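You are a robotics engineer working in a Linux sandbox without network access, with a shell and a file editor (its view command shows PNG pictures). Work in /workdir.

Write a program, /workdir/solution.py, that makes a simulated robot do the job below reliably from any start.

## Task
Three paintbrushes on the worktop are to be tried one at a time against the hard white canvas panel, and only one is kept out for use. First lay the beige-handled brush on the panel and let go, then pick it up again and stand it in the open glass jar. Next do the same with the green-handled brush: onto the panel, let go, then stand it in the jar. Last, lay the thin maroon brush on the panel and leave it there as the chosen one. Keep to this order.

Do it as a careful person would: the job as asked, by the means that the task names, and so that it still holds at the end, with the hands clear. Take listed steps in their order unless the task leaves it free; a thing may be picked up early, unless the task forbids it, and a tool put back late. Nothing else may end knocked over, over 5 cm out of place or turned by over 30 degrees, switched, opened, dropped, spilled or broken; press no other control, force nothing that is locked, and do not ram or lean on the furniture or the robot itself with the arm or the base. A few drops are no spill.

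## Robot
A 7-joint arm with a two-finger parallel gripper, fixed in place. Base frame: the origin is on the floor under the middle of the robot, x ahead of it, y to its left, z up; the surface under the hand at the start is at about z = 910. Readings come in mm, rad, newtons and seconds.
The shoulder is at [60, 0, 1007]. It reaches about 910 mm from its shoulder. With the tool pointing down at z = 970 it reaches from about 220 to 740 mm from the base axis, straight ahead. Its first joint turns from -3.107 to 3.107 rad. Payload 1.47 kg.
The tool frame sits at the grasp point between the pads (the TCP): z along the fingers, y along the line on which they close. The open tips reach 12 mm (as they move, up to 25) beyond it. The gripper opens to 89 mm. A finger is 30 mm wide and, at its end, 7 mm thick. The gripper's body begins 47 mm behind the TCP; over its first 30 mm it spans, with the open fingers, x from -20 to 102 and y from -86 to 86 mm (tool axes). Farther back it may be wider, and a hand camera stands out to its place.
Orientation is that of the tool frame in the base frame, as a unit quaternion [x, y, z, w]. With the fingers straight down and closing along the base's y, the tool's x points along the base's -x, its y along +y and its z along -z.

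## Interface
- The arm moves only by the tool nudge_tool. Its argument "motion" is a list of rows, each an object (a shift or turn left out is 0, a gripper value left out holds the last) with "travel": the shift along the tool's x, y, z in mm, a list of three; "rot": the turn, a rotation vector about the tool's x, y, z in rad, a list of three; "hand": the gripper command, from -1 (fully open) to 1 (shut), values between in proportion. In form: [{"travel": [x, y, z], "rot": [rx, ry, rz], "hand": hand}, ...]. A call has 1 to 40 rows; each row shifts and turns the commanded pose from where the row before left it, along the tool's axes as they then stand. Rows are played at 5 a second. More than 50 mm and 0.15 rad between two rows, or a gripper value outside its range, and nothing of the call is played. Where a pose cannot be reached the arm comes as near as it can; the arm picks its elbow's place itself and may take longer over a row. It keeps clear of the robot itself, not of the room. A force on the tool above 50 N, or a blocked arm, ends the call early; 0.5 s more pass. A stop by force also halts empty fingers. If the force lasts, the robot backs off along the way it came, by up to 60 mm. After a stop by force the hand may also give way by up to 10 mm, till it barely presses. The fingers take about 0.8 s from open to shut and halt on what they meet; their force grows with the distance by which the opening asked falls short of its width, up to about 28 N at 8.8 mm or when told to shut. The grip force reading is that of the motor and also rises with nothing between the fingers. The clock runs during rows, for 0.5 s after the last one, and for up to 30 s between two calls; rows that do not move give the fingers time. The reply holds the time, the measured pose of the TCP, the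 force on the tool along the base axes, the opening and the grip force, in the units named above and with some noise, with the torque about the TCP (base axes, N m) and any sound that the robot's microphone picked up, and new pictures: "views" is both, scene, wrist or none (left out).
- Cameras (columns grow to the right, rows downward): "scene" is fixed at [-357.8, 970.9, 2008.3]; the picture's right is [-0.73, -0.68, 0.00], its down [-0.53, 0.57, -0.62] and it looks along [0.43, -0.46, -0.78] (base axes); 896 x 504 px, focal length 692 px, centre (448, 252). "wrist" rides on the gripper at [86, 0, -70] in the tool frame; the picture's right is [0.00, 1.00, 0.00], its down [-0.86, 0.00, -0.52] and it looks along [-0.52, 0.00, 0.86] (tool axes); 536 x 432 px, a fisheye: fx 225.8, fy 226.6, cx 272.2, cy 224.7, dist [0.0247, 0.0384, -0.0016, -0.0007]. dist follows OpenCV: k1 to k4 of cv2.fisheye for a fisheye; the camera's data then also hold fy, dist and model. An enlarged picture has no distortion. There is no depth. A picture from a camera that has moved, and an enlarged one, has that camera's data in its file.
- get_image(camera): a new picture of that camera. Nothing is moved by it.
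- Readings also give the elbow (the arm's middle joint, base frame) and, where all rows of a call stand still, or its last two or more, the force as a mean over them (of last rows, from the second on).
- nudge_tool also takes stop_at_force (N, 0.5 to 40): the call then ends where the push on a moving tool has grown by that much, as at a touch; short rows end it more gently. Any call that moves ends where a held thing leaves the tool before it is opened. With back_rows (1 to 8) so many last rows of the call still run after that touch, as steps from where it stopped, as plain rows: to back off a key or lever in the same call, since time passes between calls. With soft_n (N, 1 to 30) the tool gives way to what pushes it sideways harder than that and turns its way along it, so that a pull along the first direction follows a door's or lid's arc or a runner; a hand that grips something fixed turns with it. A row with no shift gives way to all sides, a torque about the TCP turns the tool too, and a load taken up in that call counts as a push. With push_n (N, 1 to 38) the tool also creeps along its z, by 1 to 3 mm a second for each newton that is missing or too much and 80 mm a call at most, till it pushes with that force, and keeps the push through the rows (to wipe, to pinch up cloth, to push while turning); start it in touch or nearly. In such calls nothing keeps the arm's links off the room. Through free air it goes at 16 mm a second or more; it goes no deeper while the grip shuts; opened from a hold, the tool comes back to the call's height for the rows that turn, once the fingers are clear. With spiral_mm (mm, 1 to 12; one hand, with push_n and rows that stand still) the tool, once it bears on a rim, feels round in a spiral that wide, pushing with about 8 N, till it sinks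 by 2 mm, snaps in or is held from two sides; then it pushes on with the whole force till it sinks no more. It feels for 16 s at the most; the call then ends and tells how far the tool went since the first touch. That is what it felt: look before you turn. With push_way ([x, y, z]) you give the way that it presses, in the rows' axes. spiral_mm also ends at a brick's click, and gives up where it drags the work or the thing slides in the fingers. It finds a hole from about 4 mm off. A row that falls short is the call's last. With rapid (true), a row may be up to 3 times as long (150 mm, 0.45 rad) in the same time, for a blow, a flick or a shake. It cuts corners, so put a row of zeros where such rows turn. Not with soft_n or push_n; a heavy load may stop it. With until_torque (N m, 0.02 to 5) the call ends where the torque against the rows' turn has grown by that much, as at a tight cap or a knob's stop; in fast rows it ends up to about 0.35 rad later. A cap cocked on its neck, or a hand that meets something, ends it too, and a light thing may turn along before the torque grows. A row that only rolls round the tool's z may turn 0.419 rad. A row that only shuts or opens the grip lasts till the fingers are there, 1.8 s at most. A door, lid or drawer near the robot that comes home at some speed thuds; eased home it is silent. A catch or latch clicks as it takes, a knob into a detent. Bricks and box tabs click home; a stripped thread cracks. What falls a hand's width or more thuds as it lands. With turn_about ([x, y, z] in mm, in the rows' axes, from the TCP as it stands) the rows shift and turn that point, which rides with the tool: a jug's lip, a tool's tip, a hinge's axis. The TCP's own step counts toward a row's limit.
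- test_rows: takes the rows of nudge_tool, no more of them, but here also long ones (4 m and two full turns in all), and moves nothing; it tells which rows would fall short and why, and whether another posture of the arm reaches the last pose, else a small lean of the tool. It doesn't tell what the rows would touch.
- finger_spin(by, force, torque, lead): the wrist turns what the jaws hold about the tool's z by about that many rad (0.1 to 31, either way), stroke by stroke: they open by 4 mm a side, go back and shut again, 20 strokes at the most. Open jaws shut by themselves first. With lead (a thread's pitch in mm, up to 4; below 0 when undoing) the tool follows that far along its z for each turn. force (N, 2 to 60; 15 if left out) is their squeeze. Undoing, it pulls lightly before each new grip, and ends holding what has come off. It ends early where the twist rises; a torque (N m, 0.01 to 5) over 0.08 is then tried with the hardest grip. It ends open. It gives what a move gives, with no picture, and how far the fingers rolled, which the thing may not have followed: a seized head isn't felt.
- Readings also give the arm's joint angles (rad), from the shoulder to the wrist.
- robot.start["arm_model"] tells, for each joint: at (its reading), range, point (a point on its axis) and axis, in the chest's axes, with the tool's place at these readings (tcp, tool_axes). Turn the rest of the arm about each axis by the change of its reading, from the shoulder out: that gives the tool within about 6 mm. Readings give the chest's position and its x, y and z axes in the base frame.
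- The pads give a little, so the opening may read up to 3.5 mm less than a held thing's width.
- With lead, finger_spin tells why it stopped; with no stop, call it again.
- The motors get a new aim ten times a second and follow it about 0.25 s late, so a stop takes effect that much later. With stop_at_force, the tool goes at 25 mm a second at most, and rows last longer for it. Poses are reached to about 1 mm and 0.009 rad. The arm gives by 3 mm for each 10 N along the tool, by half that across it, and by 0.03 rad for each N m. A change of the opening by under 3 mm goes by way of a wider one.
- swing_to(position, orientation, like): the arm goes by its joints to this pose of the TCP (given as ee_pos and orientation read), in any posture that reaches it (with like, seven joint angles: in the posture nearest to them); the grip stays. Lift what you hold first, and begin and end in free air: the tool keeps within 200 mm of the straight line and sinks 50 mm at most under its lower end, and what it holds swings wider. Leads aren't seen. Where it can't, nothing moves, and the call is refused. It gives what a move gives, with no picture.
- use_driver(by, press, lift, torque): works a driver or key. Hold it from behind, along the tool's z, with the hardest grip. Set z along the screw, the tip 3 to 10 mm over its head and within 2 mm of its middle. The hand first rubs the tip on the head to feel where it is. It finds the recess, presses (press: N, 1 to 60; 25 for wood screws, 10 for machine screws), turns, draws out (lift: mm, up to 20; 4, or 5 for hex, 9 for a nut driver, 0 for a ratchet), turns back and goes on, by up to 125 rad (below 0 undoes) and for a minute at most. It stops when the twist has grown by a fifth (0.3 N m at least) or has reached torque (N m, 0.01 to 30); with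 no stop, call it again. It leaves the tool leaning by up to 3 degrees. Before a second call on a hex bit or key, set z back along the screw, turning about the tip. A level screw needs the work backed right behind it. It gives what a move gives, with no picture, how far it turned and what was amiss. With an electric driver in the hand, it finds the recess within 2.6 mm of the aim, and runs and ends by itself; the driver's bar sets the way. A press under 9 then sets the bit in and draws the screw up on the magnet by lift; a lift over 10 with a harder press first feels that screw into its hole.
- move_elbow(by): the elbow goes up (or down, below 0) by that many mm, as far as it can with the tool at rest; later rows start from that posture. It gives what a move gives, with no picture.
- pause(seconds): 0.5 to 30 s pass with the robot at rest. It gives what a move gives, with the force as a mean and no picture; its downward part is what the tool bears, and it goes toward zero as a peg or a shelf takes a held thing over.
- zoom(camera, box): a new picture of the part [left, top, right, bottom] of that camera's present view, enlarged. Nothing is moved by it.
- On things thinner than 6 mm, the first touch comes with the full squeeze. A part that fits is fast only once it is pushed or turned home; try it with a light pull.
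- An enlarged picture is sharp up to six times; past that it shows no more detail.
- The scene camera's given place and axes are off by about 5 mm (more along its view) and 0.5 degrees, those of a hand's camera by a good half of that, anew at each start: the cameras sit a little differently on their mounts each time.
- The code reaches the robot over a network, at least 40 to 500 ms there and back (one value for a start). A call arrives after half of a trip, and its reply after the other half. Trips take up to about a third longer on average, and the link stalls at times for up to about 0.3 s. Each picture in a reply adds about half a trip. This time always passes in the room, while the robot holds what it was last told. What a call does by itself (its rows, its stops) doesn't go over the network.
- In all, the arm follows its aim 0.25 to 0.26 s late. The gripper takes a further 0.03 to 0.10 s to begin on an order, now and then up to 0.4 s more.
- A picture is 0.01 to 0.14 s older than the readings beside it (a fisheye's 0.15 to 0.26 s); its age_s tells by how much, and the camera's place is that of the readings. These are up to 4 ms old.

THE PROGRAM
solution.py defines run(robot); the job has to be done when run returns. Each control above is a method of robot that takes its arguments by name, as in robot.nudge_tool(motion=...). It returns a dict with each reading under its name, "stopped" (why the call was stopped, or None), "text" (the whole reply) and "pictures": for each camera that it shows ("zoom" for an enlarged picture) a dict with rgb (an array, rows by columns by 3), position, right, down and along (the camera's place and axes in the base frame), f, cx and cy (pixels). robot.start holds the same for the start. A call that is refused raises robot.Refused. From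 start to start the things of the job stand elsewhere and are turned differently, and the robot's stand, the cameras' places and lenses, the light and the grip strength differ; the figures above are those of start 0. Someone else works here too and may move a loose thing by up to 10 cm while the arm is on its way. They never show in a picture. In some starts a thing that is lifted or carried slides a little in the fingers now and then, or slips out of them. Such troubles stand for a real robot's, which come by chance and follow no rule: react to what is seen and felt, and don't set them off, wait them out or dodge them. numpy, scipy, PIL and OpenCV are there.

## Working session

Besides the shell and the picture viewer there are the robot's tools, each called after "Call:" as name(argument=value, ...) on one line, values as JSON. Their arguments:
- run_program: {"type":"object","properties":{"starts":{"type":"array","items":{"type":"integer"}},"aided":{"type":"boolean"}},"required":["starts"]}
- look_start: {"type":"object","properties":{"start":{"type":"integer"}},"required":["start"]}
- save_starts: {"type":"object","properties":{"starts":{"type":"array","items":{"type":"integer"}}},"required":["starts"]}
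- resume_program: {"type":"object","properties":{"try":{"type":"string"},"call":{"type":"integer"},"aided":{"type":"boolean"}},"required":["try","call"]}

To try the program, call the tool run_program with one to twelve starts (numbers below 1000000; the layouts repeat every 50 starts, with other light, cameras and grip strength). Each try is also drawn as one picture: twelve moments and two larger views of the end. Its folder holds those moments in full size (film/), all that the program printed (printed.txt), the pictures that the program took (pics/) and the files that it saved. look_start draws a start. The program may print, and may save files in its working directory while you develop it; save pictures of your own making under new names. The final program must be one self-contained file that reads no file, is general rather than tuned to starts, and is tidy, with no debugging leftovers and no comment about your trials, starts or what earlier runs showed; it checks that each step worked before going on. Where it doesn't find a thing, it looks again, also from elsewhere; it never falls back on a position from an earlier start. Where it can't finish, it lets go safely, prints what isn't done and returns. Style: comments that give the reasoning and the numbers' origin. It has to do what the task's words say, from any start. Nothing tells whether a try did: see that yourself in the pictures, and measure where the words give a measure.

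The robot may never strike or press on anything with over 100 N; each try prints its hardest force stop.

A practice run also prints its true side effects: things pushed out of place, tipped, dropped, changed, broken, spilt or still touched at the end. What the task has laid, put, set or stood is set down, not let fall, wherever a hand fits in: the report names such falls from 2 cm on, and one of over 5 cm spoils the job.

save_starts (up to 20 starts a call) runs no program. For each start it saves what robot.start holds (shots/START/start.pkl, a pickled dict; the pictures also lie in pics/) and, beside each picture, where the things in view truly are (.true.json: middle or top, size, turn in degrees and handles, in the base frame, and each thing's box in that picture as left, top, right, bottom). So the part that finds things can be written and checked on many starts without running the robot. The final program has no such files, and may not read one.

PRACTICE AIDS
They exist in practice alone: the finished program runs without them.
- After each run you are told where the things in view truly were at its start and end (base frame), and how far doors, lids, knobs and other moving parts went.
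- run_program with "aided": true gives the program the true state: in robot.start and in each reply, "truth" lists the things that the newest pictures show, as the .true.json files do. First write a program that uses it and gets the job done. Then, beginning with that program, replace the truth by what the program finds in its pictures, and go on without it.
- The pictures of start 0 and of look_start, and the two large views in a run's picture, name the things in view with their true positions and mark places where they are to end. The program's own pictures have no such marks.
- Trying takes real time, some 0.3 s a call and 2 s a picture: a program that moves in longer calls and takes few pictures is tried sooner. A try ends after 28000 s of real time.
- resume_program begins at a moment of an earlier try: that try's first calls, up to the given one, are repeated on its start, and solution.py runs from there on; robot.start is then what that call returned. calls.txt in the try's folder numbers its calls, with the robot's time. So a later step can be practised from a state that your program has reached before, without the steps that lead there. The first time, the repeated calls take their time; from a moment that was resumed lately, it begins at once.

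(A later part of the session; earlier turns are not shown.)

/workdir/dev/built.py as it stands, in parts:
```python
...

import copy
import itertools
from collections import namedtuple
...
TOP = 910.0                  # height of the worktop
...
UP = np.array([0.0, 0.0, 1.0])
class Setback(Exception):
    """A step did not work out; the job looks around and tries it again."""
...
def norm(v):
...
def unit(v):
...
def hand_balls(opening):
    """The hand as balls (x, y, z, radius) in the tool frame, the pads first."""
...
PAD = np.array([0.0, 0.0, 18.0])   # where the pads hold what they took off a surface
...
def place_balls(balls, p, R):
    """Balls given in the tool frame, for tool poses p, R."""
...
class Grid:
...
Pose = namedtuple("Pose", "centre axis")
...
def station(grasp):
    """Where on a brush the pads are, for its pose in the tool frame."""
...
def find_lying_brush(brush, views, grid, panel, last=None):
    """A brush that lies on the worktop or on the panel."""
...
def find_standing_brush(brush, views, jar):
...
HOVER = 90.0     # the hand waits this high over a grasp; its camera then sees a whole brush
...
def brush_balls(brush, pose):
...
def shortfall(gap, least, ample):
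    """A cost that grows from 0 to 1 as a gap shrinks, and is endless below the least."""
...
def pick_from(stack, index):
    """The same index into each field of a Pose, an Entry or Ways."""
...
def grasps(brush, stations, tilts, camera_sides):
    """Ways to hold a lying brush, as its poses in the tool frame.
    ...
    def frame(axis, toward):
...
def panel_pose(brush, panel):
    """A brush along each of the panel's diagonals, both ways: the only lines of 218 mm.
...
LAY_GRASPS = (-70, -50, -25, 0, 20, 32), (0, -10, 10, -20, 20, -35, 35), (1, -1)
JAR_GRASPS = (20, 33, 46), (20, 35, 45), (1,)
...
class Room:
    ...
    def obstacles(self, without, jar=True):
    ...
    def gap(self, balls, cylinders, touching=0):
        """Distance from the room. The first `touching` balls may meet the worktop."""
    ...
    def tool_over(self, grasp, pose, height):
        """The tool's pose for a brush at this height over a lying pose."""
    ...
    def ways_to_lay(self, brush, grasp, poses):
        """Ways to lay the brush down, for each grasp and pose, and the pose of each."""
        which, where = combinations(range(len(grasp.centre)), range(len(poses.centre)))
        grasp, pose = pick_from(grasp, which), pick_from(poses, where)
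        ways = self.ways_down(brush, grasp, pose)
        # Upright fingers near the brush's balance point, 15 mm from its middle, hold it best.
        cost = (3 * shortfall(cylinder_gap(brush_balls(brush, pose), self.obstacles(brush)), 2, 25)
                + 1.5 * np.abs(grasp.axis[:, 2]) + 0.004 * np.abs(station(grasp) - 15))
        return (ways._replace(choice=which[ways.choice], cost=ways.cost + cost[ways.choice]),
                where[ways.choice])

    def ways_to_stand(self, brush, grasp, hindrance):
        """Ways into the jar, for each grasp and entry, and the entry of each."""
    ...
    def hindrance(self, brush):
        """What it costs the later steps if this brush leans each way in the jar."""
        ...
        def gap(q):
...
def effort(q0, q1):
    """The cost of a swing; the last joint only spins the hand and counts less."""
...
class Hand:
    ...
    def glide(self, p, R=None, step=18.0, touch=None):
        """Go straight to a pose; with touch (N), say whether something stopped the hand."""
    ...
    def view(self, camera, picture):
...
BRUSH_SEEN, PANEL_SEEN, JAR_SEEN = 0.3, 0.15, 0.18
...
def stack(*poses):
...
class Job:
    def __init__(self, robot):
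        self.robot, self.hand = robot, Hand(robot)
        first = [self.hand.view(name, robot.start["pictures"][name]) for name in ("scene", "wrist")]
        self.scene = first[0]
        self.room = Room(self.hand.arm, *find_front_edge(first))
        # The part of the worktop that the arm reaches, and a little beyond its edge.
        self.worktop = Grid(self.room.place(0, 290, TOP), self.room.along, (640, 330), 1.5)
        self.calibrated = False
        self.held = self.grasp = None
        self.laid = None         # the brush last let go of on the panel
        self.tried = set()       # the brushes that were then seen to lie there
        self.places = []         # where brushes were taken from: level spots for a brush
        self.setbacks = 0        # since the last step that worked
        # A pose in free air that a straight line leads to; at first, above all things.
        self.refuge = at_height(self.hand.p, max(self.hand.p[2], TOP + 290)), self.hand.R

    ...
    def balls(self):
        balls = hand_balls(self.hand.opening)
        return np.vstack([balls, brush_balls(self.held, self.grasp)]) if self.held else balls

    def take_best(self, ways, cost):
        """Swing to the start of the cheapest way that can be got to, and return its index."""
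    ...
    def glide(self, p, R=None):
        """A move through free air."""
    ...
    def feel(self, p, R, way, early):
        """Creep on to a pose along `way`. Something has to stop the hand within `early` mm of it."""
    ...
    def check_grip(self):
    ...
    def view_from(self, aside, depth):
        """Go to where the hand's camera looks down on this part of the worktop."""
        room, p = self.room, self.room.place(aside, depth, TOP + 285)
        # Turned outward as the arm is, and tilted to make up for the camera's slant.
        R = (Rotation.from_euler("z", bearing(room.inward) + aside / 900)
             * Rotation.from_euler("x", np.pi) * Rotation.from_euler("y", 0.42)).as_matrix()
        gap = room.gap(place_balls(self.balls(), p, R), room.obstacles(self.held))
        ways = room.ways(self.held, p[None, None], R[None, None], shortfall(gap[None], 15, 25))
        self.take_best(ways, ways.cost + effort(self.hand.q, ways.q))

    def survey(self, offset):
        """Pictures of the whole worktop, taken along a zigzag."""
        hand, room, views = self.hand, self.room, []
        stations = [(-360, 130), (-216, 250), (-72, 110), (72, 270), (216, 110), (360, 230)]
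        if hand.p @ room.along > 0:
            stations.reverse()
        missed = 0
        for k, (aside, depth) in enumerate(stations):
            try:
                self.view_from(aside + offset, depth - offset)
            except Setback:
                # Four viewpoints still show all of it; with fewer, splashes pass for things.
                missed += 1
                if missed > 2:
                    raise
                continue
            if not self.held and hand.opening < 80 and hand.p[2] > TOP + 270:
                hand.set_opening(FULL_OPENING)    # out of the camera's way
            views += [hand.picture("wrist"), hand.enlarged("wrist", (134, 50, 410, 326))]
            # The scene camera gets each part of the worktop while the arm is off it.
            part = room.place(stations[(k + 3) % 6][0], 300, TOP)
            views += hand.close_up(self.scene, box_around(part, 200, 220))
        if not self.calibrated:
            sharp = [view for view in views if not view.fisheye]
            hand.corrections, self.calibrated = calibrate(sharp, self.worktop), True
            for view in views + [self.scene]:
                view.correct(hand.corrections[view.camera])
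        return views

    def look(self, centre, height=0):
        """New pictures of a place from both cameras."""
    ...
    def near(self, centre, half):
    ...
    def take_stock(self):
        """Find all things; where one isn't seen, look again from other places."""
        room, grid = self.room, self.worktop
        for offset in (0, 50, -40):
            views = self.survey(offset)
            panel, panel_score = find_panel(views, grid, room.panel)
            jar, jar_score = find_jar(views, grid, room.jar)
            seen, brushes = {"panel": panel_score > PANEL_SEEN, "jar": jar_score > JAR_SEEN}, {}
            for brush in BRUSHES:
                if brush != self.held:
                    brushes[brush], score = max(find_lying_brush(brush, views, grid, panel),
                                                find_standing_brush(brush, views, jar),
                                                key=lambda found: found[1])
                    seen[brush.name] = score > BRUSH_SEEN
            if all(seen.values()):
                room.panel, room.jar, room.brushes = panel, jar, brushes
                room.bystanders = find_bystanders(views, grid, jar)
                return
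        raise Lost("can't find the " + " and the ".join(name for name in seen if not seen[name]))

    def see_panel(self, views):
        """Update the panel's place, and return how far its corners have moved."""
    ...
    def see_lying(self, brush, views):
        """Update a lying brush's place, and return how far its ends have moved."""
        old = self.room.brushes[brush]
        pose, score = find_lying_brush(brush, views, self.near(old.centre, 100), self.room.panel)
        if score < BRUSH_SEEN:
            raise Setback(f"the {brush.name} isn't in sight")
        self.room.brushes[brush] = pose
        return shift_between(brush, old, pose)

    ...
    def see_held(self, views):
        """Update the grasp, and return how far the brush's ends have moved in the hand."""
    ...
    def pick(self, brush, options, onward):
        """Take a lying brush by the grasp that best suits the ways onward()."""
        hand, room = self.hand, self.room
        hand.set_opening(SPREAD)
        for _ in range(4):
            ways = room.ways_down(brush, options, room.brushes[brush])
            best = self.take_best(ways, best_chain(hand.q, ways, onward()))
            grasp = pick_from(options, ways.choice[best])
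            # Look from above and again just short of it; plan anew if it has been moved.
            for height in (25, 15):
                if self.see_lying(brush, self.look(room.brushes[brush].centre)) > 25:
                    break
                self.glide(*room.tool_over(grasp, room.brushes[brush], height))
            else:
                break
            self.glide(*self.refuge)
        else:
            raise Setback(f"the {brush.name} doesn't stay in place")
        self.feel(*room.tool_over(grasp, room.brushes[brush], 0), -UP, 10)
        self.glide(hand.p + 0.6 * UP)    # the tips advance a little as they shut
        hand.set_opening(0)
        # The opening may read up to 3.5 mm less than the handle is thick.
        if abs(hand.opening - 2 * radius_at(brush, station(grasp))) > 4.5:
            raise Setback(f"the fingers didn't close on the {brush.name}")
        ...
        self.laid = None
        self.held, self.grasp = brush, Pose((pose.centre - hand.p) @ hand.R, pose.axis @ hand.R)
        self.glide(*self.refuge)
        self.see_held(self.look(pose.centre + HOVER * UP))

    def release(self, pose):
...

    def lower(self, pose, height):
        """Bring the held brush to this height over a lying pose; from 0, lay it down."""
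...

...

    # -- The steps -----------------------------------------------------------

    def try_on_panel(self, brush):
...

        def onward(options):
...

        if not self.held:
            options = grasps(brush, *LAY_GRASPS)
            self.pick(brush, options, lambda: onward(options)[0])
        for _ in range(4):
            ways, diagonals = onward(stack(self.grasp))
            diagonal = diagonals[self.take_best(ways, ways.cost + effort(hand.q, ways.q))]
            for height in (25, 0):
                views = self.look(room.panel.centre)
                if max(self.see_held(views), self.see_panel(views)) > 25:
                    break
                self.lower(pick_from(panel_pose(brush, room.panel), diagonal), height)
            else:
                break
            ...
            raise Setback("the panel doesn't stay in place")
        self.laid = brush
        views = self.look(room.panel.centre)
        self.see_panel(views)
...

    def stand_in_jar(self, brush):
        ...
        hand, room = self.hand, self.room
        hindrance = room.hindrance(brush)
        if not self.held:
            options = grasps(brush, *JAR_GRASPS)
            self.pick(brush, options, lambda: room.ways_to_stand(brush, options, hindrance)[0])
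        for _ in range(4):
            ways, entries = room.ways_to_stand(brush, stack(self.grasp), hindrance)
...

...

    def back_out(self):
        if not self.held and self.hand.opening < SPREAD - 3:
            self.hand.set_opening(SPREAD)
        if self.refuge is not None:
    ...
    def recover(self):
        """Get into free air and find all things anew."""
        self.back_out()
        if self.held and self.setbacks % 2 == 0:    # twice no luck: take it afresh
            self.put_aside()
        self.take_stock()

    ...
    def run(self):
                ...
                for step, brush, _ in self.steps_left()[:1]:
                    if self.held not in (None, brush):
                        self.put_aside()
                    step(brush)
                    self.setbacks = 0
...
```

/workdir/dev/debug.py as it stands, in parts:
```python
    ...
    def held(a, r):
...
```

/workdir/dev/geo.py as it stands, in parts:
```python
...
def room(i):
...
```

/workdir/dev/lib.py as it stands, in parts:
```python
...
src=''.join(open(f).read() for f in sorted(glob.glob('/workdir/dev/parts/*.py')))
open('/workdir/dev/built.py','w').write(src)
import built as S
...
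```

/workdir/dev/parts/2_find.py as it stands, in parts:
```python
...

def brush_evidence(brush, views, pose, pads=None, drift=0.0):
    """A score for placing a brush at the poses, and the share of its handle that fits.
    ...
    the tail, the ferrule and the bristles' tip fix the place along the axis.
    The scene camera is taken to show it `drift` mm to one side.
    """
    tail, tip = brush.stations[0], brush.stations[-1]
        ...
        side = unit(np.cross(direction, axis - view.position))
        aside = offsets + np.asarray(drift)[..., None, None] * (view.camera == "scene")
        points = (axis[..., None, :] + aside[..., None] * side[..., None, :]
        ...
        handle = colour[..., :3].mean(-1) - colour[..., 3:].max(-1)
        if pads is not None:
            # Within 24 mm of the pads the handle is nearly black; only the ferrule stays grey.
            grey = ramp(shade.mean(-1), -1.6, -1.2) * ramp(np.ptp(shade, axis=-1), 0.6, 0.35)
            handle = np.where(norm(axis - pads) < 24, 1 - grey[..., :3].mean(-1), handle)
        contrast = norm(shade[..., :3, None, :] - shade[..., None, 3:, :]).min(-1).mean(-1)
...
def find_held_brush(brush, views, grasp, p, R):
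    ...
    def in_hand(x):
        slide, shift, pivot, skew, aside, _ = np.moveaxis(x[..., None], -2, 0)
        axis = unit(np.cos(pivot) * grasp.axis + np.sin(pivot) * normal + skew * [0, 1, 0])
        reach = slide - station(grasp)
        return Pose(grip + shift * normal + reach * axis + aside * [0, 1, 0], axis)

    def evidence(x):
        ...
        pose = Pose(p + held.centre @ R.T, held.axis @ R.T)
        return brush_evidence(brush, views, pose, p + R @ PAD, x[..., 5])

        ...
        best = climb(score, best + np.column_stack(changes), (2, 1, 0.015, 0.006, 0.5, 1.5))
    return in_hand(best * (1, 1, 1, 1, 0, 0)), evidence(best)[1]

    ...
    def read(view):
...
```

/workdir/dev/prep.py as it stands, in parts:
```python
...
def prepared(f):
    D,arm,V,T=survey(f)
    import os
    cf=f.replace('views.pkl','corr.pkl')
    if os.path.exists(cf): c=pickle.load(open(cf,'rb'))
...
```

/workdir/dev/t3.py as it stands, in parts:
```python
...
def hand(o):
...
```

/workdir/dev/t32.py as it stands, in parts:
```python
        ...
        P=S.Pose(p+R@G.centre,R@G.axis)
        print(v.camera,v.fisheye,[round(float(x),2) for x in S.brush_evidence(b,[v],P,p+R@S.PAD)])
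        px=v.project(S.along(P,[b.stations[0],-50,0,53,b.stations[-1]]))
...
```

View /workdir/dev/m.png

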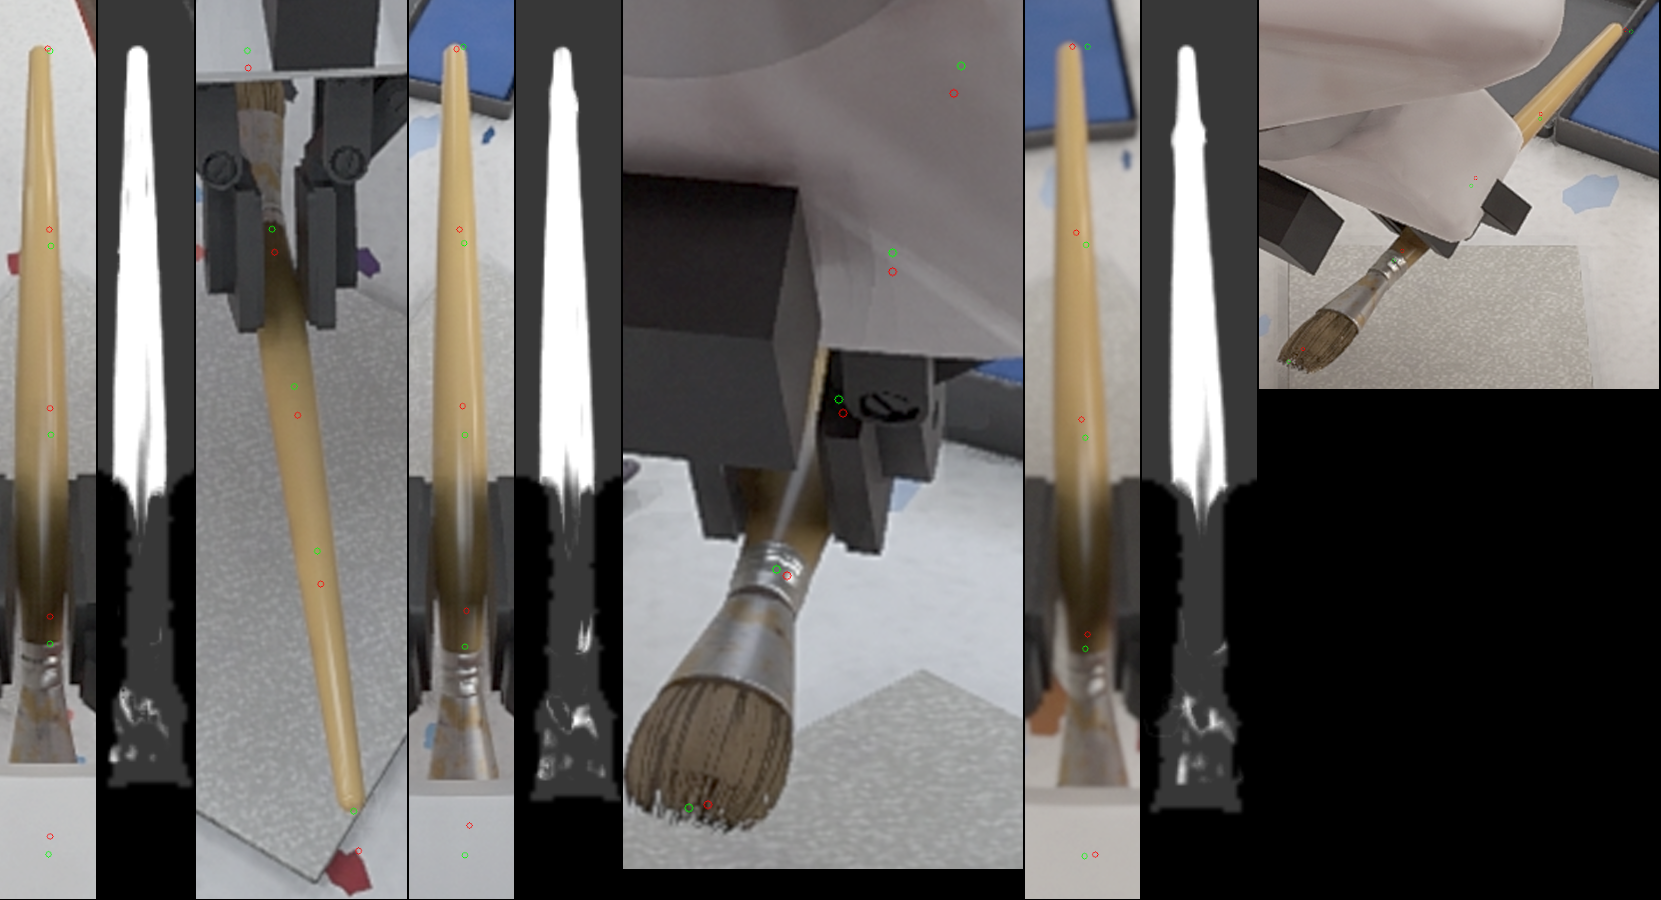

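```bash
cd /workdir/dev && export OMP_NUM_THREADS=1 && python - <<'E'
def rep(a,b):
    global s
    assert s.count(a)==1,(s.count(a),a)
    s=s.replace(a,b)
p='parts/2_find.py';s=open(p).read()
rep('def brush_evidence(brush, views, pose, pads=None, drift=0.0):','def brush_evidence(brush, views, pose, tcp=None, drift=None):')
rep('''    The scene camera is taken to show it `drift` mm to one side.
''','''    For a held brush, drift tells how far to one side each camera shows it.
''')
rep('''offsets + np.asarray(drift)[..., None, None] * (view.camera == "scene")''','''offsets if drift is None else offsets + drift[view.camera][..., None, None]''')
rep('''        if pads is not None:
            # Within 24 mm of the pads the handle is nearly black; only the ferrule stays grey.''','''        if tcp is not None:
            # In the fingers' shadow the handle is nearly black; only the ferrule stays grey.''')
rep('norm(axis - pads) < 24','norm(axis - tcp) < 40')
rep('slide, shift, pivot, skew, aside, _ = np.moveaxis(x[..., None], -2, 0)','slide, shift, pivot, skew = np.moveaxis(x[..., :4, None], -2, 0)')
rep(' + reach * axis + aside * [0, 1, 0], axis)',' + reach * axis, axis)')
rep('p + R @ PAD, x[..., 5])','p, {"wrist": x[..., 4], "scene": x[..., 5]})')
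rep('in_hand(best * (1, 1, 1, 1, 0, 0))','in_hand(best)')
open(p,'w').write(s)
E
sed -i 's/,p+R@S.PAD)/,p)/' t32.py
time (python t33.py '/workdir/runs/011*' > a.txt & python t33.py '/workdir/runs/009*' > b.txt; wait); cat a.txt b.txt
```

```text
011_start10 | b0.58(0,0,p-0,k0.1) 0.61(-1,2,p-2,k0.9) 0.57(-0,3,p-1,k1.8) | b0.72(2,-1,p2,k-0.4) 0.83(-1,-1,p-1,k0.2) 0.85(-2,-1,p-0,k0.2) 0.66(-2,1,p1,k-0.0) | g0.75(0,-0,p0,k0.7) 0.82(6,-8,p-4,k-0.3) 0.81(3,-6,p3,k0.9) 0.72(3,-5,p0,k-0.2) 0.82(2,-6,p0,k0.5) 0.85(1,-4,p-0,k0.2) 0.84(0,-2,p0,k-0.0) | g0.87(-0,2,p1,k0.8) 0.81(-1,3,p0,k0.7) 0.78(-2,2,p-0,k0.8) 0.47(-1,4,p-1,k0.3) 
/011_start3 | b0.78(-1,0,p0,k-0.4) 0.77(1,3,p-0,k-0.2) 0.77(-1,1,p0,k-0.2) | b0.85(-2,1,p0,k2.0) 0.85(-2,0,p1,k2.0) 0.83(-3,1,p-0,k1.8) 0.69(-3,-0,p1,k1.5) | g0.83(-4,2,p-0,k0.6) 0.81(-4,3,p-1,k0.1) 0.81(-3,1,p1,k0.6) | g0.81(-2,1,p0,k-1.2) 0.84(-2,3,p1,k-0.6) 0.84(-2,2,p0,k-0.7) 0.47(-3,1,p-0,k-0.4) | m0.85(-2,-2,p2,k0.2) 0.85(-4,1,p-4,k0.4) 0.85(-2,2,p-0,k0.4) 
/011_start5 | b0.83(1,1,p2,k0.3) 0.83(-0,1,p0,k0.1) 0.86(2,2,p1,k-0.0) | b0.89(-0,0,p0,k0.0) 0.91(-0,1,p1,k0.3) 0.87(-2,0,p-0,k1.3) 0.91(-2,0,p-1,k0.3) 0.44(11,-21,p0,k-2.3) | b0.88(0,1,p0,k1.4) 0.90(-1,-1,p-0,k1.2) | b0.88(-2,-2,p-1,k-0.4) 0.91(-1,-1,p1,k-0.1) 0.91(-1,-1,p1,k0.0) 0.92(-0,-1,p0,k-0.2) 0.91(-1,1,p0,k0.3) 0.91(-1,3,p0,k0.4) 0.30(-6,-22,p23,k0.6) 0.30(-3,-32,p-0,k0.5) 
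/011_start7 | b0.82(-0,2,p1,k0.3) 0.78(-1,2,p-0,k0.3) 0.72(-1,2,p0,k0.5) | b0.88(-1,0,p-0,k-0.2) 0.85(-0,-1,p1,k0.2) 0.84(0,-0,p0,k0.4) 0.78(-0,-1,p0,k0.2) | g0.90(-1,1,p0,k-0.2) 0.89(-1,1,p0,k-0.5) 0.89(0,1,p-0,k-0.3) | g0.87(-0,-0,p0,k-0.3) 0.89(0,-0,p1,k-0.1) 0.89(1,-0,p0,k0.0) 0.51(1,-0,p0,k-0.3) | m0.86(-1,-0,p-2,k-0.3) 0.90(-1,3,p2,k-0.6) 0.88(-0,2,p-1,k-0.8) 
/011_start8 | b0.84(-1,-1,p0,k-0.3) 0.75(0,-1,p0,k0.4) 0.78(0,-1,p-0,k0.1) | b0.80(-1,1,p0,k1.0) 0.88(-1,1,p1,k0.6) 0.90(-2,1,p0,k0.5) 0.69(-0,7,p-0,k-0.3) | g0.88(-0,2,p1,k0.3) 0.85(-0,1,p1,k0.4) 0.86(-1,0,p0,k0.2) | g0.78(4,-0,p1,k0.0) 0.68(-2,0,p-2,k-0.9) 0.71(-2,1,p1,k-0.8) 0.50(-1,5,p-1,k0.5) | m0.82(-1,-2,p1,k0.2) 0.84(-3,-1,p0,k-0.1) 0.88(-2,-0,p0,k0.0) 
/011_start9 | b0.76(2,1,p2,k0.1) 0.79(1,1,p0,k0.0) 0.77(2,0,p-0,k-0.0) | b0.82(-1,1,p1,k-0.0) 0.90(-2,3,p-0,k0.0) 0.90(-3,2,p-1,k0.0) 0.89(-1,3,p1,k0.2) | g0.90(-1,0,p1,k0.8) 0.90(-1,1,p1,k1.0) 0.90(-0,1,p0,k0.9) | g0.85(0,0,p0,k0.1) 0.91(-1,1,p-0,k-0.3) 0.90(-1,-1,p-0,k-0.3) 0.78(0,5,p-4,k-0.2) | m0.87(-0,0,p-1,k-0.4) 0.84(-0,2,p-2,k-0.8) 0.89(4,5,p0,k0.0) Traceback (most recent call last):
  File "/workdir/dev/t33.py", line 2, in <module>
    from heldset import *
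  File "/workdir/dev/heldset.py", line 4, in <module>
    B={b.name:b for b in S.BRUSHES}
                         ^^^^^^^^^
AttributeError: module 'built' has no attribute 'BRUSHES'

real	1m15.409s
user	1m14.609s
sys	0m1.876s
```

```bash
cd /workdir/dev && export OMP_NUM_THREADS=1 && python - <<'E'
def rep(a,b):
    global s
    assert s.count(a)==1,(s.count(a),a)
    s=s.replace(a,b)
p='lib.py';s=open(p).read()
rep("open('/workdir/dev/built.py','w').write(src)","import os\nopen(f'/tmp/built{os.getpid()}','w').write(src);os.replace(f'/tmp/built{os.getpid()}','/workdir/dev/built.py')")
open(p,'w').write(s)
p='parts/5_job.py';s=open(p).read()
rep('''        balls = hand_balls(self.hand.opening)
        return np.vstack([balls, brush_balls(self.held, self.grasp)]) if self.held else balls
''','''        """The hand and what it holds, in the tool frame."""
        balls = hand_balls(self.hand.opening)
        if not self.held:
            return balls
        brush = brush_balls(self.held, self.grasp)
        brush[:, 3] += self.doubt * norm(brush[:, :3] - PAD)
        return np.vstack([balls, brush])
''')
rep('''        self.held = self.grasp = None
''','''        self.held = self.grasp = None
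        self.doubt = 0.0         # by how many rad the held brush may have pivoted unseen
''')
rep('''        room, p = self.room, self.room.place(aside, depth, TOP + 285)
''','''        room, p = self.room, self.room.place(aside, depth, TOP + 285)
        out = (p - room.arm.shoulder) * (1, 1, 0)
        p = p - max(norm(out) - 640, 0) * unit(out)    # short of a stretched arm
''')
rep('''        gap = room.gap(place_balls(self.balls(), p, R), room.obstacles(self.held))
        ways = room.ways(self.held, p[None, None], R[None, None], shortfall(gap[None], 15, 25))
''','''        ways = room.ways(None, p[None, None], R[None, None], np.zeros(1))
''')
rep('if not self.held and hand.opening < 80 and hand.p[2] > TOP + 270:','if hand.opening < 80:')
rep('''                if brush != self.held:
                    brushes[brush], score = max(find_lying_brush(brush, views, grid, panel),
                                                find_standing_brush(brush, views, jar),
                                                key=lambda found: found[1])
                    seen[brush.name] = score > BRUSH_SEEN
''','''                brushes[brush], score = max(find_lying_brush(brush, views, grid, panel),
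                                            find_standing_brush(brush, views, jar),
                                            key=lambda found: found[1])
                seen[brush.name] = score > BRUSH_SEEN
''')
rep('''        old = self.room.brushes[brush]
        pose, score = find_lying_brush(brush, views, self.near(old.centre, 100), self.room.panel)
''','''        room, old = self.room, self.room.brushes[brush]
        pose, score = find_lying_brush(brush, views, self.near(old.centre, 100), room.panel, old)
''')
rep('''        self.room.brushes[brush] = pose
        return shift''','''        room.brushes[brush] = pose
        return shift''')
rep('''        self.glide(hand.p + 0.6 * UP)    # the tips advance a little as they shut
''','''        # The tips advance 0.3 mm as they shut, so a level hand backs off a little. A
        # rolled one presses instead, and sinks as its lower finger comes in and up.
        self.glide(hand.p + (0.6 - 25 * abs(hand.R[2, 1])) * UP)
''')
rep('''        self.held, self.grasp = brush, Pose((pose.centre - hand.p) @ hand.R, pose.axis @ hand.R)
''','''        self.held, self.doubt, flat = brush, 0.0, hand.R * (1, 0, 1)    # the pads centre it
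        self.grasp = Pose((pose.centre - hand.p) @ flat, unit(pose.axis @ flat))
''')
a=s.index('    def lower(');b=s.index('    # -- The steps')
s=s[:a]+'''    def lay(self, pose, early):
        """Lower the held brush to a lying pose till it bears, let go, and go back up."""
        self.feel(*self.room.tool_over(self.grasp, pose, 0), -UP, early)
        self.release(pose)
        self.glide(*self.refuge)

    def put_aside(self):
        """Lay the held brush back where a brush has lain before."""
        places = stack(*self.places)
        ways, which = self.room.ways_to_lay(self.held, stack(self.grasp), places)
        place = pick_from(places, which[self.take_best(ways, ways.cost + effort(self.hand.q, ways.q))])
        with contextlib.suppress(Setback):    # if it can't be seen, the touch has to do
            self.see_held(self.look(place.centre + HOVER * UP))
        self.check_grip()
        if self.held:
            self.lay(place, 30)

'''+s[b:]
rep('''            for height in (25, 0):
                views = self.look(room.panel.centre)
                if max(self.see_held(views), self.see_panel(views)) > 25:
                    break
                self.lower(pick_from(panel_pose(brush, room.panel), diagonal), height)
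''','''            for height in (25, 15):
                views = self.look(room.panel.centre)
                if max(self.see_held(views), self.see_panel(views)) > 25:
                    break
                pose = pick_from(panel_pose(brush, room.panel), diagonal)
                self.glide(*room.tool_over(self.grasp, pose, height))
''')
rep('''        self.laid = brush
''','''        self.lay(pose, 15)
        self.laid = brush
''')
rep('''        self.see_held(views)
        pose = Pose(hand.p''','''        if self.see_held(views) > 25:
            raise Setback(f"the {self.held.name} has been pushed aside in the fingers")
        pose = Pose(hand.p''')
rep('''        self.back_out()
        if self.held and self.setbacks % 2 == 0:    # twice no luck: take it afresh
            self.put_aside()
        self.take_stock()''','''        self.back_out()
        if self.held:
            self.put_aside()
        self.take_stock()''')
rep('''        """Get into free air and find all things anew."""''','''        """Get into free air with an empty hand and find all things anew."""''')
rep('''    def back_out(self):
''','''    def back_out(self):
        self.doubt = 0.3
''')
rep('''                    if self.held not in (None, brush):
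                        self.put_aside()
''','')
rep('''        if not self.held:
            options = grasps(brush, *LAY_GRASPS)
            self.pick(brush, options, lambda: onward(options)[0])
''','''        options = grasps(brush, *LAY_GRASPS)
        self.pick(brush, options, lambda: onward(options)[0])
''')
rep('''        hindrance = room.hindrance(brush)
        if not self.held:
            options = grasps(brush, *JAR_GRASPS)
            self.pick(brush, options, lambda: room.ways_to_stand(brush, options, hindrance)[0])
''','''        hindrance, options = room.hindrance(brush), grasps(brush, *JAR_GRASPS)
        self.pick(brush, options, lambda: room.ways_to_stand(brush, options, hindrance)[0])
''')
open(p,'w').write(s)
p='parts/1_base.py';s=open(p).read()
rep('import copy\n','import contextlib\nimport copy\n')
open(p,'w').write(s)
p='parts/3_plan.py';s=open(p).read()
rep('''+ 0.004 * np.abs(station(grasp) - 15))''','''+ 0.008 * np.abs(station(grasp) - 15))''')
open(p,'w').write(s)
E
./build.sh
```

```text
1691 ../solution.py
```

Call:
run_program(starts=[5,10,11,12,13,14], aided=true)

```text
start 5: the program ran to its end; ended at 417 s after 273 calls; force stops 0; side effects: none; picture: runs/012_start5/film.png
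truly, at the start (base frame, mm): flat paintbrush middle [93.0, 475.0, 917.0], turned 135.0 degrees; small canvas panel middle [324.0, 327.0, 912.0], turned -4.0 degrees; brush jar top [214.0, 783.0, 914.0], turned 44.0 degrees; flat paintbrush middle [212.0, 574.0, 917.0], turned 10.0 degrees; short maroon paintbrush middle [474.0, 474.0, 914.0], turned 130.0 degrees
truly, at the end (base frame, mm): flat paintbrush middle [197.0, 798.0, 1023.0], turned 150.0 degrees; small canvas panel middle [330.0, 330.0, 912.0], turned -4.0 degrees; brush jar top [214.0, 783.0, 914.0], turned 44.0 degrees; flat paintbrush middle [192.0, 786.0, 1024.0], turned 153.0 degrees; short maroon paintbrush middle [328.0, 330.0, 918.0], turned 123.0 degrees; water mister trigger middle [458.0, 741.0, 1090.0], turned to -0.0 degrees (shut 0.0, open 20.0); water mister middle [441.0, 716.0, 1022.0], turned -125.0 degrees; glass jar middle [214.0, 783.0, 961.0], turned 44.0 degrees; mixing cup middle [498.0, 561.0, 936.0], turned 135.0 degrees
truly, parts that move: water mister trigger turns from 0 (shut) to 20 (open) degrees: -0 at the start, -0 to -0 on the way, -0 at the end; green paint pump head slides from 0 (shut) to 20 (open) mm: -0 at the start, -0 to -0 on the way, -0 at the end; top sink unit drawer slides from 0 (shut) to 475 (open) mm: 0 at the start, 0 to 0 on the way, 0 at the end; second sink unit drawer slides from 0 (shut) to 475 (open) mm: 0 at the start, 0 to 0 on the way, 0 at the end; tap spout turns from 0 (shut) to 60 (open) degrees: 0 at the start, 0 to 0 on the way, 0 at the end; tap lever turns from 0 (shut) to 40 (open) degrees: -0 at the start, -0 to -0 on the way, -0 at the end
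414 Done: two brushes stand in the jar, the maroon one lies on the panel.

start 10: the program ran to its end; ended at 345 s after 279 calls; force stops 0; side effects: none; picture: runs/012_start10/film.png
truly, at the start (base frame, mm): flat paintbrush middle [82.0, 554.0, 917.0], turned 135.0 degrees; small canvas panel middle [340.0, 424.0, 912.0], turned -110.0 degrees; brush jar top [151.0, 580.0, 914.0], turned 36.0 degrees; flat paintbrush middle [137.0, 744.0, 917.0], turned 47.0 degrees; short maroon paintbrush middle [443.0, 602.0, 914.0], turned 133.0 degrees; rubber stamp middle [497.0, 179.0, 949.0], turned -45.0 degrees; green paint pump head middle [635.0, 464.0, 1095.0], slid to -0.0 (shut 0.0, open 20.0); ink pad middle [585.0, 274.0, 918.0], turned -45.0 degrees; green paint pump middle [650.0, 479.0, 988.0], turned -45.0 degrees; mixing cup middle [487.0, 641.0, 936.0], turned 135.0 degrees; glass jar middle [151.0, 580.0, 961.0], turned 36.0 degrees; mixing cup middle [598.0, 604.0, 936.0], turned 135.0 degrees
truly, at the end (base frame, mm): flat paintbrush middle [170.0, 593.0, 1023.0], turned 33.0 degrees; small canvas panel middle [344.0, 425.0, 912.0], turned -110.0 degrees; brush jar top [151.0, 580.0, 914.0], turned 36.0 degrees; flat paintbrush middle [159.0, 600.0, 1026.0], turned 40.0 degrees; short maroon paintbrush middle [345.0, 421.0, 918.0], turned -164.0 degrees; glass jar middle [151.0, 580.0, 961.0], turned 36.0 degrees; water mister trigger middle [458.0, 741.0, 1090.0], turned to -0.0 degrees (shut 0.0, open 20.0); water mister middle [441.0, 716.0, 1022.0], turned -125.0 degrees; mixing cup middle [487.0, 641.0, 936.0], turned 135.0 degrees; green paint pump head middle [635.0, 464.0, 1095.0], slid to -0.0 (shut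 0.0, open 20.0)
truly, parts that move: green paint pump head slides from 0 (shut) to 20 (open) mm: -0 at the start, -0 to -0 on the way, -0 at the end; water mister trigger turns from 0 (shut) to 20 (open) degrees: -0 at the start, -0 to -0 on the way, -0 at the end; tap lever turns from 0 (shut) to 40 (open) degrees: -0 at the start, -0 to -0 on the way, -0 at the end; tap spout turns from 0 (shut) to 60 (open) degrees: 0 at the start, 0 to 0 on the way, 0 at the end; top sink unit drawer slides from 0 (shut) to 475 (open) mm: 0 at the start, 0 to 0 on the way, 0 at the end
344 Done: two brushes stand in the jar, the maroon one lies on the panel.

start 11: the program ran to its end; ended at 359 s after 274 calls; force stops 0; side effects: none; picture: runs/012_start11/film.png
truly, at the start (base frame, mm): flat paintbrush middle [135.0, 557.0, 917.0], turned 127.0 degrees; small canvas panel middle [378.0, 330.0, 912.0], turned 125.0 degrees; brush jar top [289.0, 735.0, 914.0], turned -16.0 degrees; flat paintbrush middle [249.0, 515.0, 917.0], turned 135.0 degrees; short maroon paintbrush middle [555.0, 433.0, 914.0], turned 104.0 degrees; rubber stamp middle [532.0, 144.0, 949.0], turned -45.0 degrees
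truly, at the end (base frame, mm): flat paintbrush middle [277.0, 753.0, 1023.0], turned 121.0 degrees; small canvas panel middle [372.0, 331.0, 912.0], turned 127.0 degrees; brush jar top [289.0, 735.0, 914.0], turned -15.0 degrees; flat paintbrush middle [304.0, 717.0, 1025.0], turned -73.0 degrees; short maroon paintbrush middle [372.0, 330.0, 918.0], turned 73.0 degrees; water mister trigger middle [493.0, 706.0, 1090.0], turned to -0.0 degrees (shut 0.0, open 20.0); glass jar middle [289.0, 735.0, 961.0], turned -15.0 degrees; water mister middle [476.0, 681.0, 1022.0], turned -125.0 degrees; mixing cup middle [590.0, 538.0, 936.0], turned 135.0 degrees
truly, parts that move: water mister trigger turns from 0 (shut) to 20 (open) degrees: -0 at the start, -0 to -0 on the way, -0 at the end; green paint pump head slides from 0 (shut) to 20 (open) mm: -0 at the start, -0 to -0 on the way, -0 at the end; tap spout turns from 0 (shut) to 60 (open) degrees: 0 at the start, 0 to 0 on the way, 0 at the end; tap lever turns from 0 (shut) to 40 (open) degrees: -0 at the start, -0 to -0 on the way, -0 at the end
358 Done: two brushes stand in the jar, the maroon one lies on the panel.

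start 12: the program ran to its end; ended at 483 s after 366 calls; force stops 0; side effects: none; picture: runs/012_start12/film.png
truly, at the start (base frame, mm): flat paintbrush middle [49.0, 452.0, 917.0], turned 138.0 degrees; small canvas panel middle [310.0, 275.0, 912.0], turned -97.0 degrees; brush jar top [187.0, 720.0, 914.0], turned -5.0 degrees; flat paintbrush middle [120.0, 537.0, 917.0], turned 143.0 degrees; short maroon paintbrush middle [474.0, 408.0, 914.0], turned 141.0 degrees; glass jar middle [187.0, 720.0, 961.0], turned -5.0 degrees; water mister trigger middle [423.0, 635.0, 1090.0], turned to -0.0 degrees (shut 0.0, open 20.0); water mister middle [405.0, 610.0, 1022.0], turned -125.0 degrees; lid middle [318.0, 742.0, 917.0], turned 135.0 degrees
truly, at the end (base frame, mm): flat paintbrush middle [178.0, 740.0, 1023.0], turned 121.0 degrees; small canvas panel middle [316.0, 281.0, 912.0], turned -98.0 degrees; brush jar top [187.0, 720.0, 914.0], turned -5.0 degrees; flat paintbrush middle [168.0, 732.0, 1024.0], turned 128.0 degrees; short maroon paintbrush middle [315.0, 284.0, 918.0], turned 136.0 degrees; water mister trigger middle [423.0, 635.0, 1090.0], turned to -0.0 degrees (shut 0.0, open 20.0); water mister middle [405.0, 610.0, 1022.0], turned -125.0 degrees; glass jar middle [187.0, 720.0, 961.0], turned -5.0 degrees; mixing cup middle [471.0, 516.0, 936.0], turned 135.0 degrees
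truly, parts that move: water mister trigger turns from 0 (shut) to 20 (open) degrees: -0 at the start, -0 to -0 on the way, -0 at the end; tap spout turns from 0 (shut) to 60 (open) degrees: 0 at the start, 0 to 0 on the way, 0 at the end; green paint pump head slides from 0 (shut) to 20 (open) mm: -0 at the start, -0 to -0 on the way, -0 at the end; tap lever turns from 0 (shut) to 40 (open) degrees: -0 at the start, -0 to -0 on the way, -0 at the end
167 Setback: the beige brush has been pushed aside in the fingers
482 Done: two brushes stand in the jar, the maroon one lies on the panel.

start 13: the program ran to its end; ended at 350 s after 279 calls; force stops 0; side effects: none; picture: runs/012_start13/film.png
truly, at the start (base frame, mm): flat paintbrush middle [150.0, 477.0, 917.0], turned 163.0 degrees; small canvas panel middle [356.0, 291.0, 912.0], turned -158.0 degrees; brush jar top [243.0, 752.0, 914.0], turned 30.0 degrees; flat paintbrush middle [254.0, 636.0, 917.0], turned 135.0 degrees; short maroon paintbrush middle [438.0, 577.0, 914.0], turned 128.0 degrees; rubber stamp middle [497.0, 179.0, 949.0], turned -45.0 degrees; ink pad middle [585.0, 274.0, 918.0], turned -45.0 degrees
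truly, at the end (base frame, mm): flat paintbrush middle [234.0, 733.0, 1023.0], turned -117.0 degrees; small canvas panel middle [355.0, 291.0, 912.0], turned -157.0 degrees; brush jar top [243.0, 752.0, 914.0], turned 30.0 degrees; flat paintbrush middle [234.0, 772.0, 1027.0], turned 153.0 degrees; short maroon paintbrush middle [354.0, 292.0, 918.0], turned 80.0 degrees; water mister trigger middle [458.0, 741.0, 1090.0], turned to -0.0 degrees (shut 0.0, open 20.0); glass jar middle [243.0, 752.0, 961.0], turned 30.0 degrees; water mister middle [441.0, 716.0, 1022.0], turned -125.0 degrees
truly, parts that move: green paint pump head slides from 0 (shut) to 20 (open) mm: -0 at the start, -0 to -0 on the way, -0 at the end; water mister trigger turns from 0 (shut) to 20 (open) degrees: -0 at the start, -0 to -0 on the way, -0 at the end; tap spout turns from 0 (shut) to 60 (open) degrees: 0 at the start, 0 to 0 on the way, 0 at the end; tap lever turns from 0 (shut) to 40 (open) degrees: -0 at the start, -0 to -0 on the way, -0 at the end; top sink unit drawer slides from 0 (shut) to 475 (open) mm: 0 at the start, 0 to 0 on the way, 0 at the end; second sink unit drawer slides from 0 (shut) to 475 (open) mm: 0 at the start, 0 to 0 on the way, 0 at the end
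348 Done: two brushes stand in the jar, the maroon one lies on the panel.

start 14: the program ran to its end; ended at 463 s after 352 calls; force stops 0; side effects: none; picture: runs/012_start14/film.png
truly, at the start (base frame, mm): flat paintbrush middle [203.0, 382.0, 917.0], turned 136.0 degrees; small canvas panel middle [377.0, 238.0, 912.0], turned -135.0 degrees; brush jar top [397.0, 537.0, 914.0], turned 52.0 degrees; flat paintbrush middle [168.0, 487.0, 917.0], turned 133.0 degrees; short maroon paintbrush middle [468.0, 381.0, 914.0], turned 167.0 degrees; rubber stamp middle [497.0, 108.0, 949.0], turned -45.0 degrees; ink pad middle [585.0, 203.0, 918.0], turned -45.0 degrees
truly, at the end (base frame, mm): flat paintbrush middle [397.0, 559.0, 1023.0], turned 85.0 degrees; small canvas panel middle [379.0, 243.0, 912.0], turned -136.0 degrees; brush jar top [397.0, 537.0, 914.0], turned 52.0 degrees; flat paintbrush middle [409.0, 555.0, 1024.0], turned 77.0 degrees; short maroon paintbrush middle [379.0, 243.0, 918.0], turned 170.0 degrees; glass jar middle [397.0, 537.0, 961.0], turned 52.0 degrees; rubber stamp middle [497.0, 108.0, 949.0], turned -45.0 degrees; water mister trigger middle [458.0, 671.0, 1090.0], turned to -0.0 degrees (shut 0.0, open 20.0); ink pad middle [585.0, 203.0, 918.0], turned -45.0 degrees; water mister middle [441.0, 646.0, 1022.0], turned -125.0 degrees; mixing cup middle [559.0, 499.0, 936.0], turned 135.0 degrees; green paint pump head middle [707.0, 321.0, 1095.0], slid to -0.0 (shut 0.0, open 20.0)
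truly, parts that move: green paint pump head slides from 0 (shut) to 20 (open) mm: -0 at the start, -0 to -0 on the way, -0 at the end; water mister trigger turns from 0 (shut) to 20 (open) degrees: -0 at the start, -0 to -0 on the way, -0 at the end; tap spout turns from 0 (shut) to 60 (open) degrees: 0 at the start, 0 to 0 on the way, 0 at the end
90 Setback: the panel isn't in sight
462 Done: two brushes stand in the jar, the maroon one lies on the panel.
```

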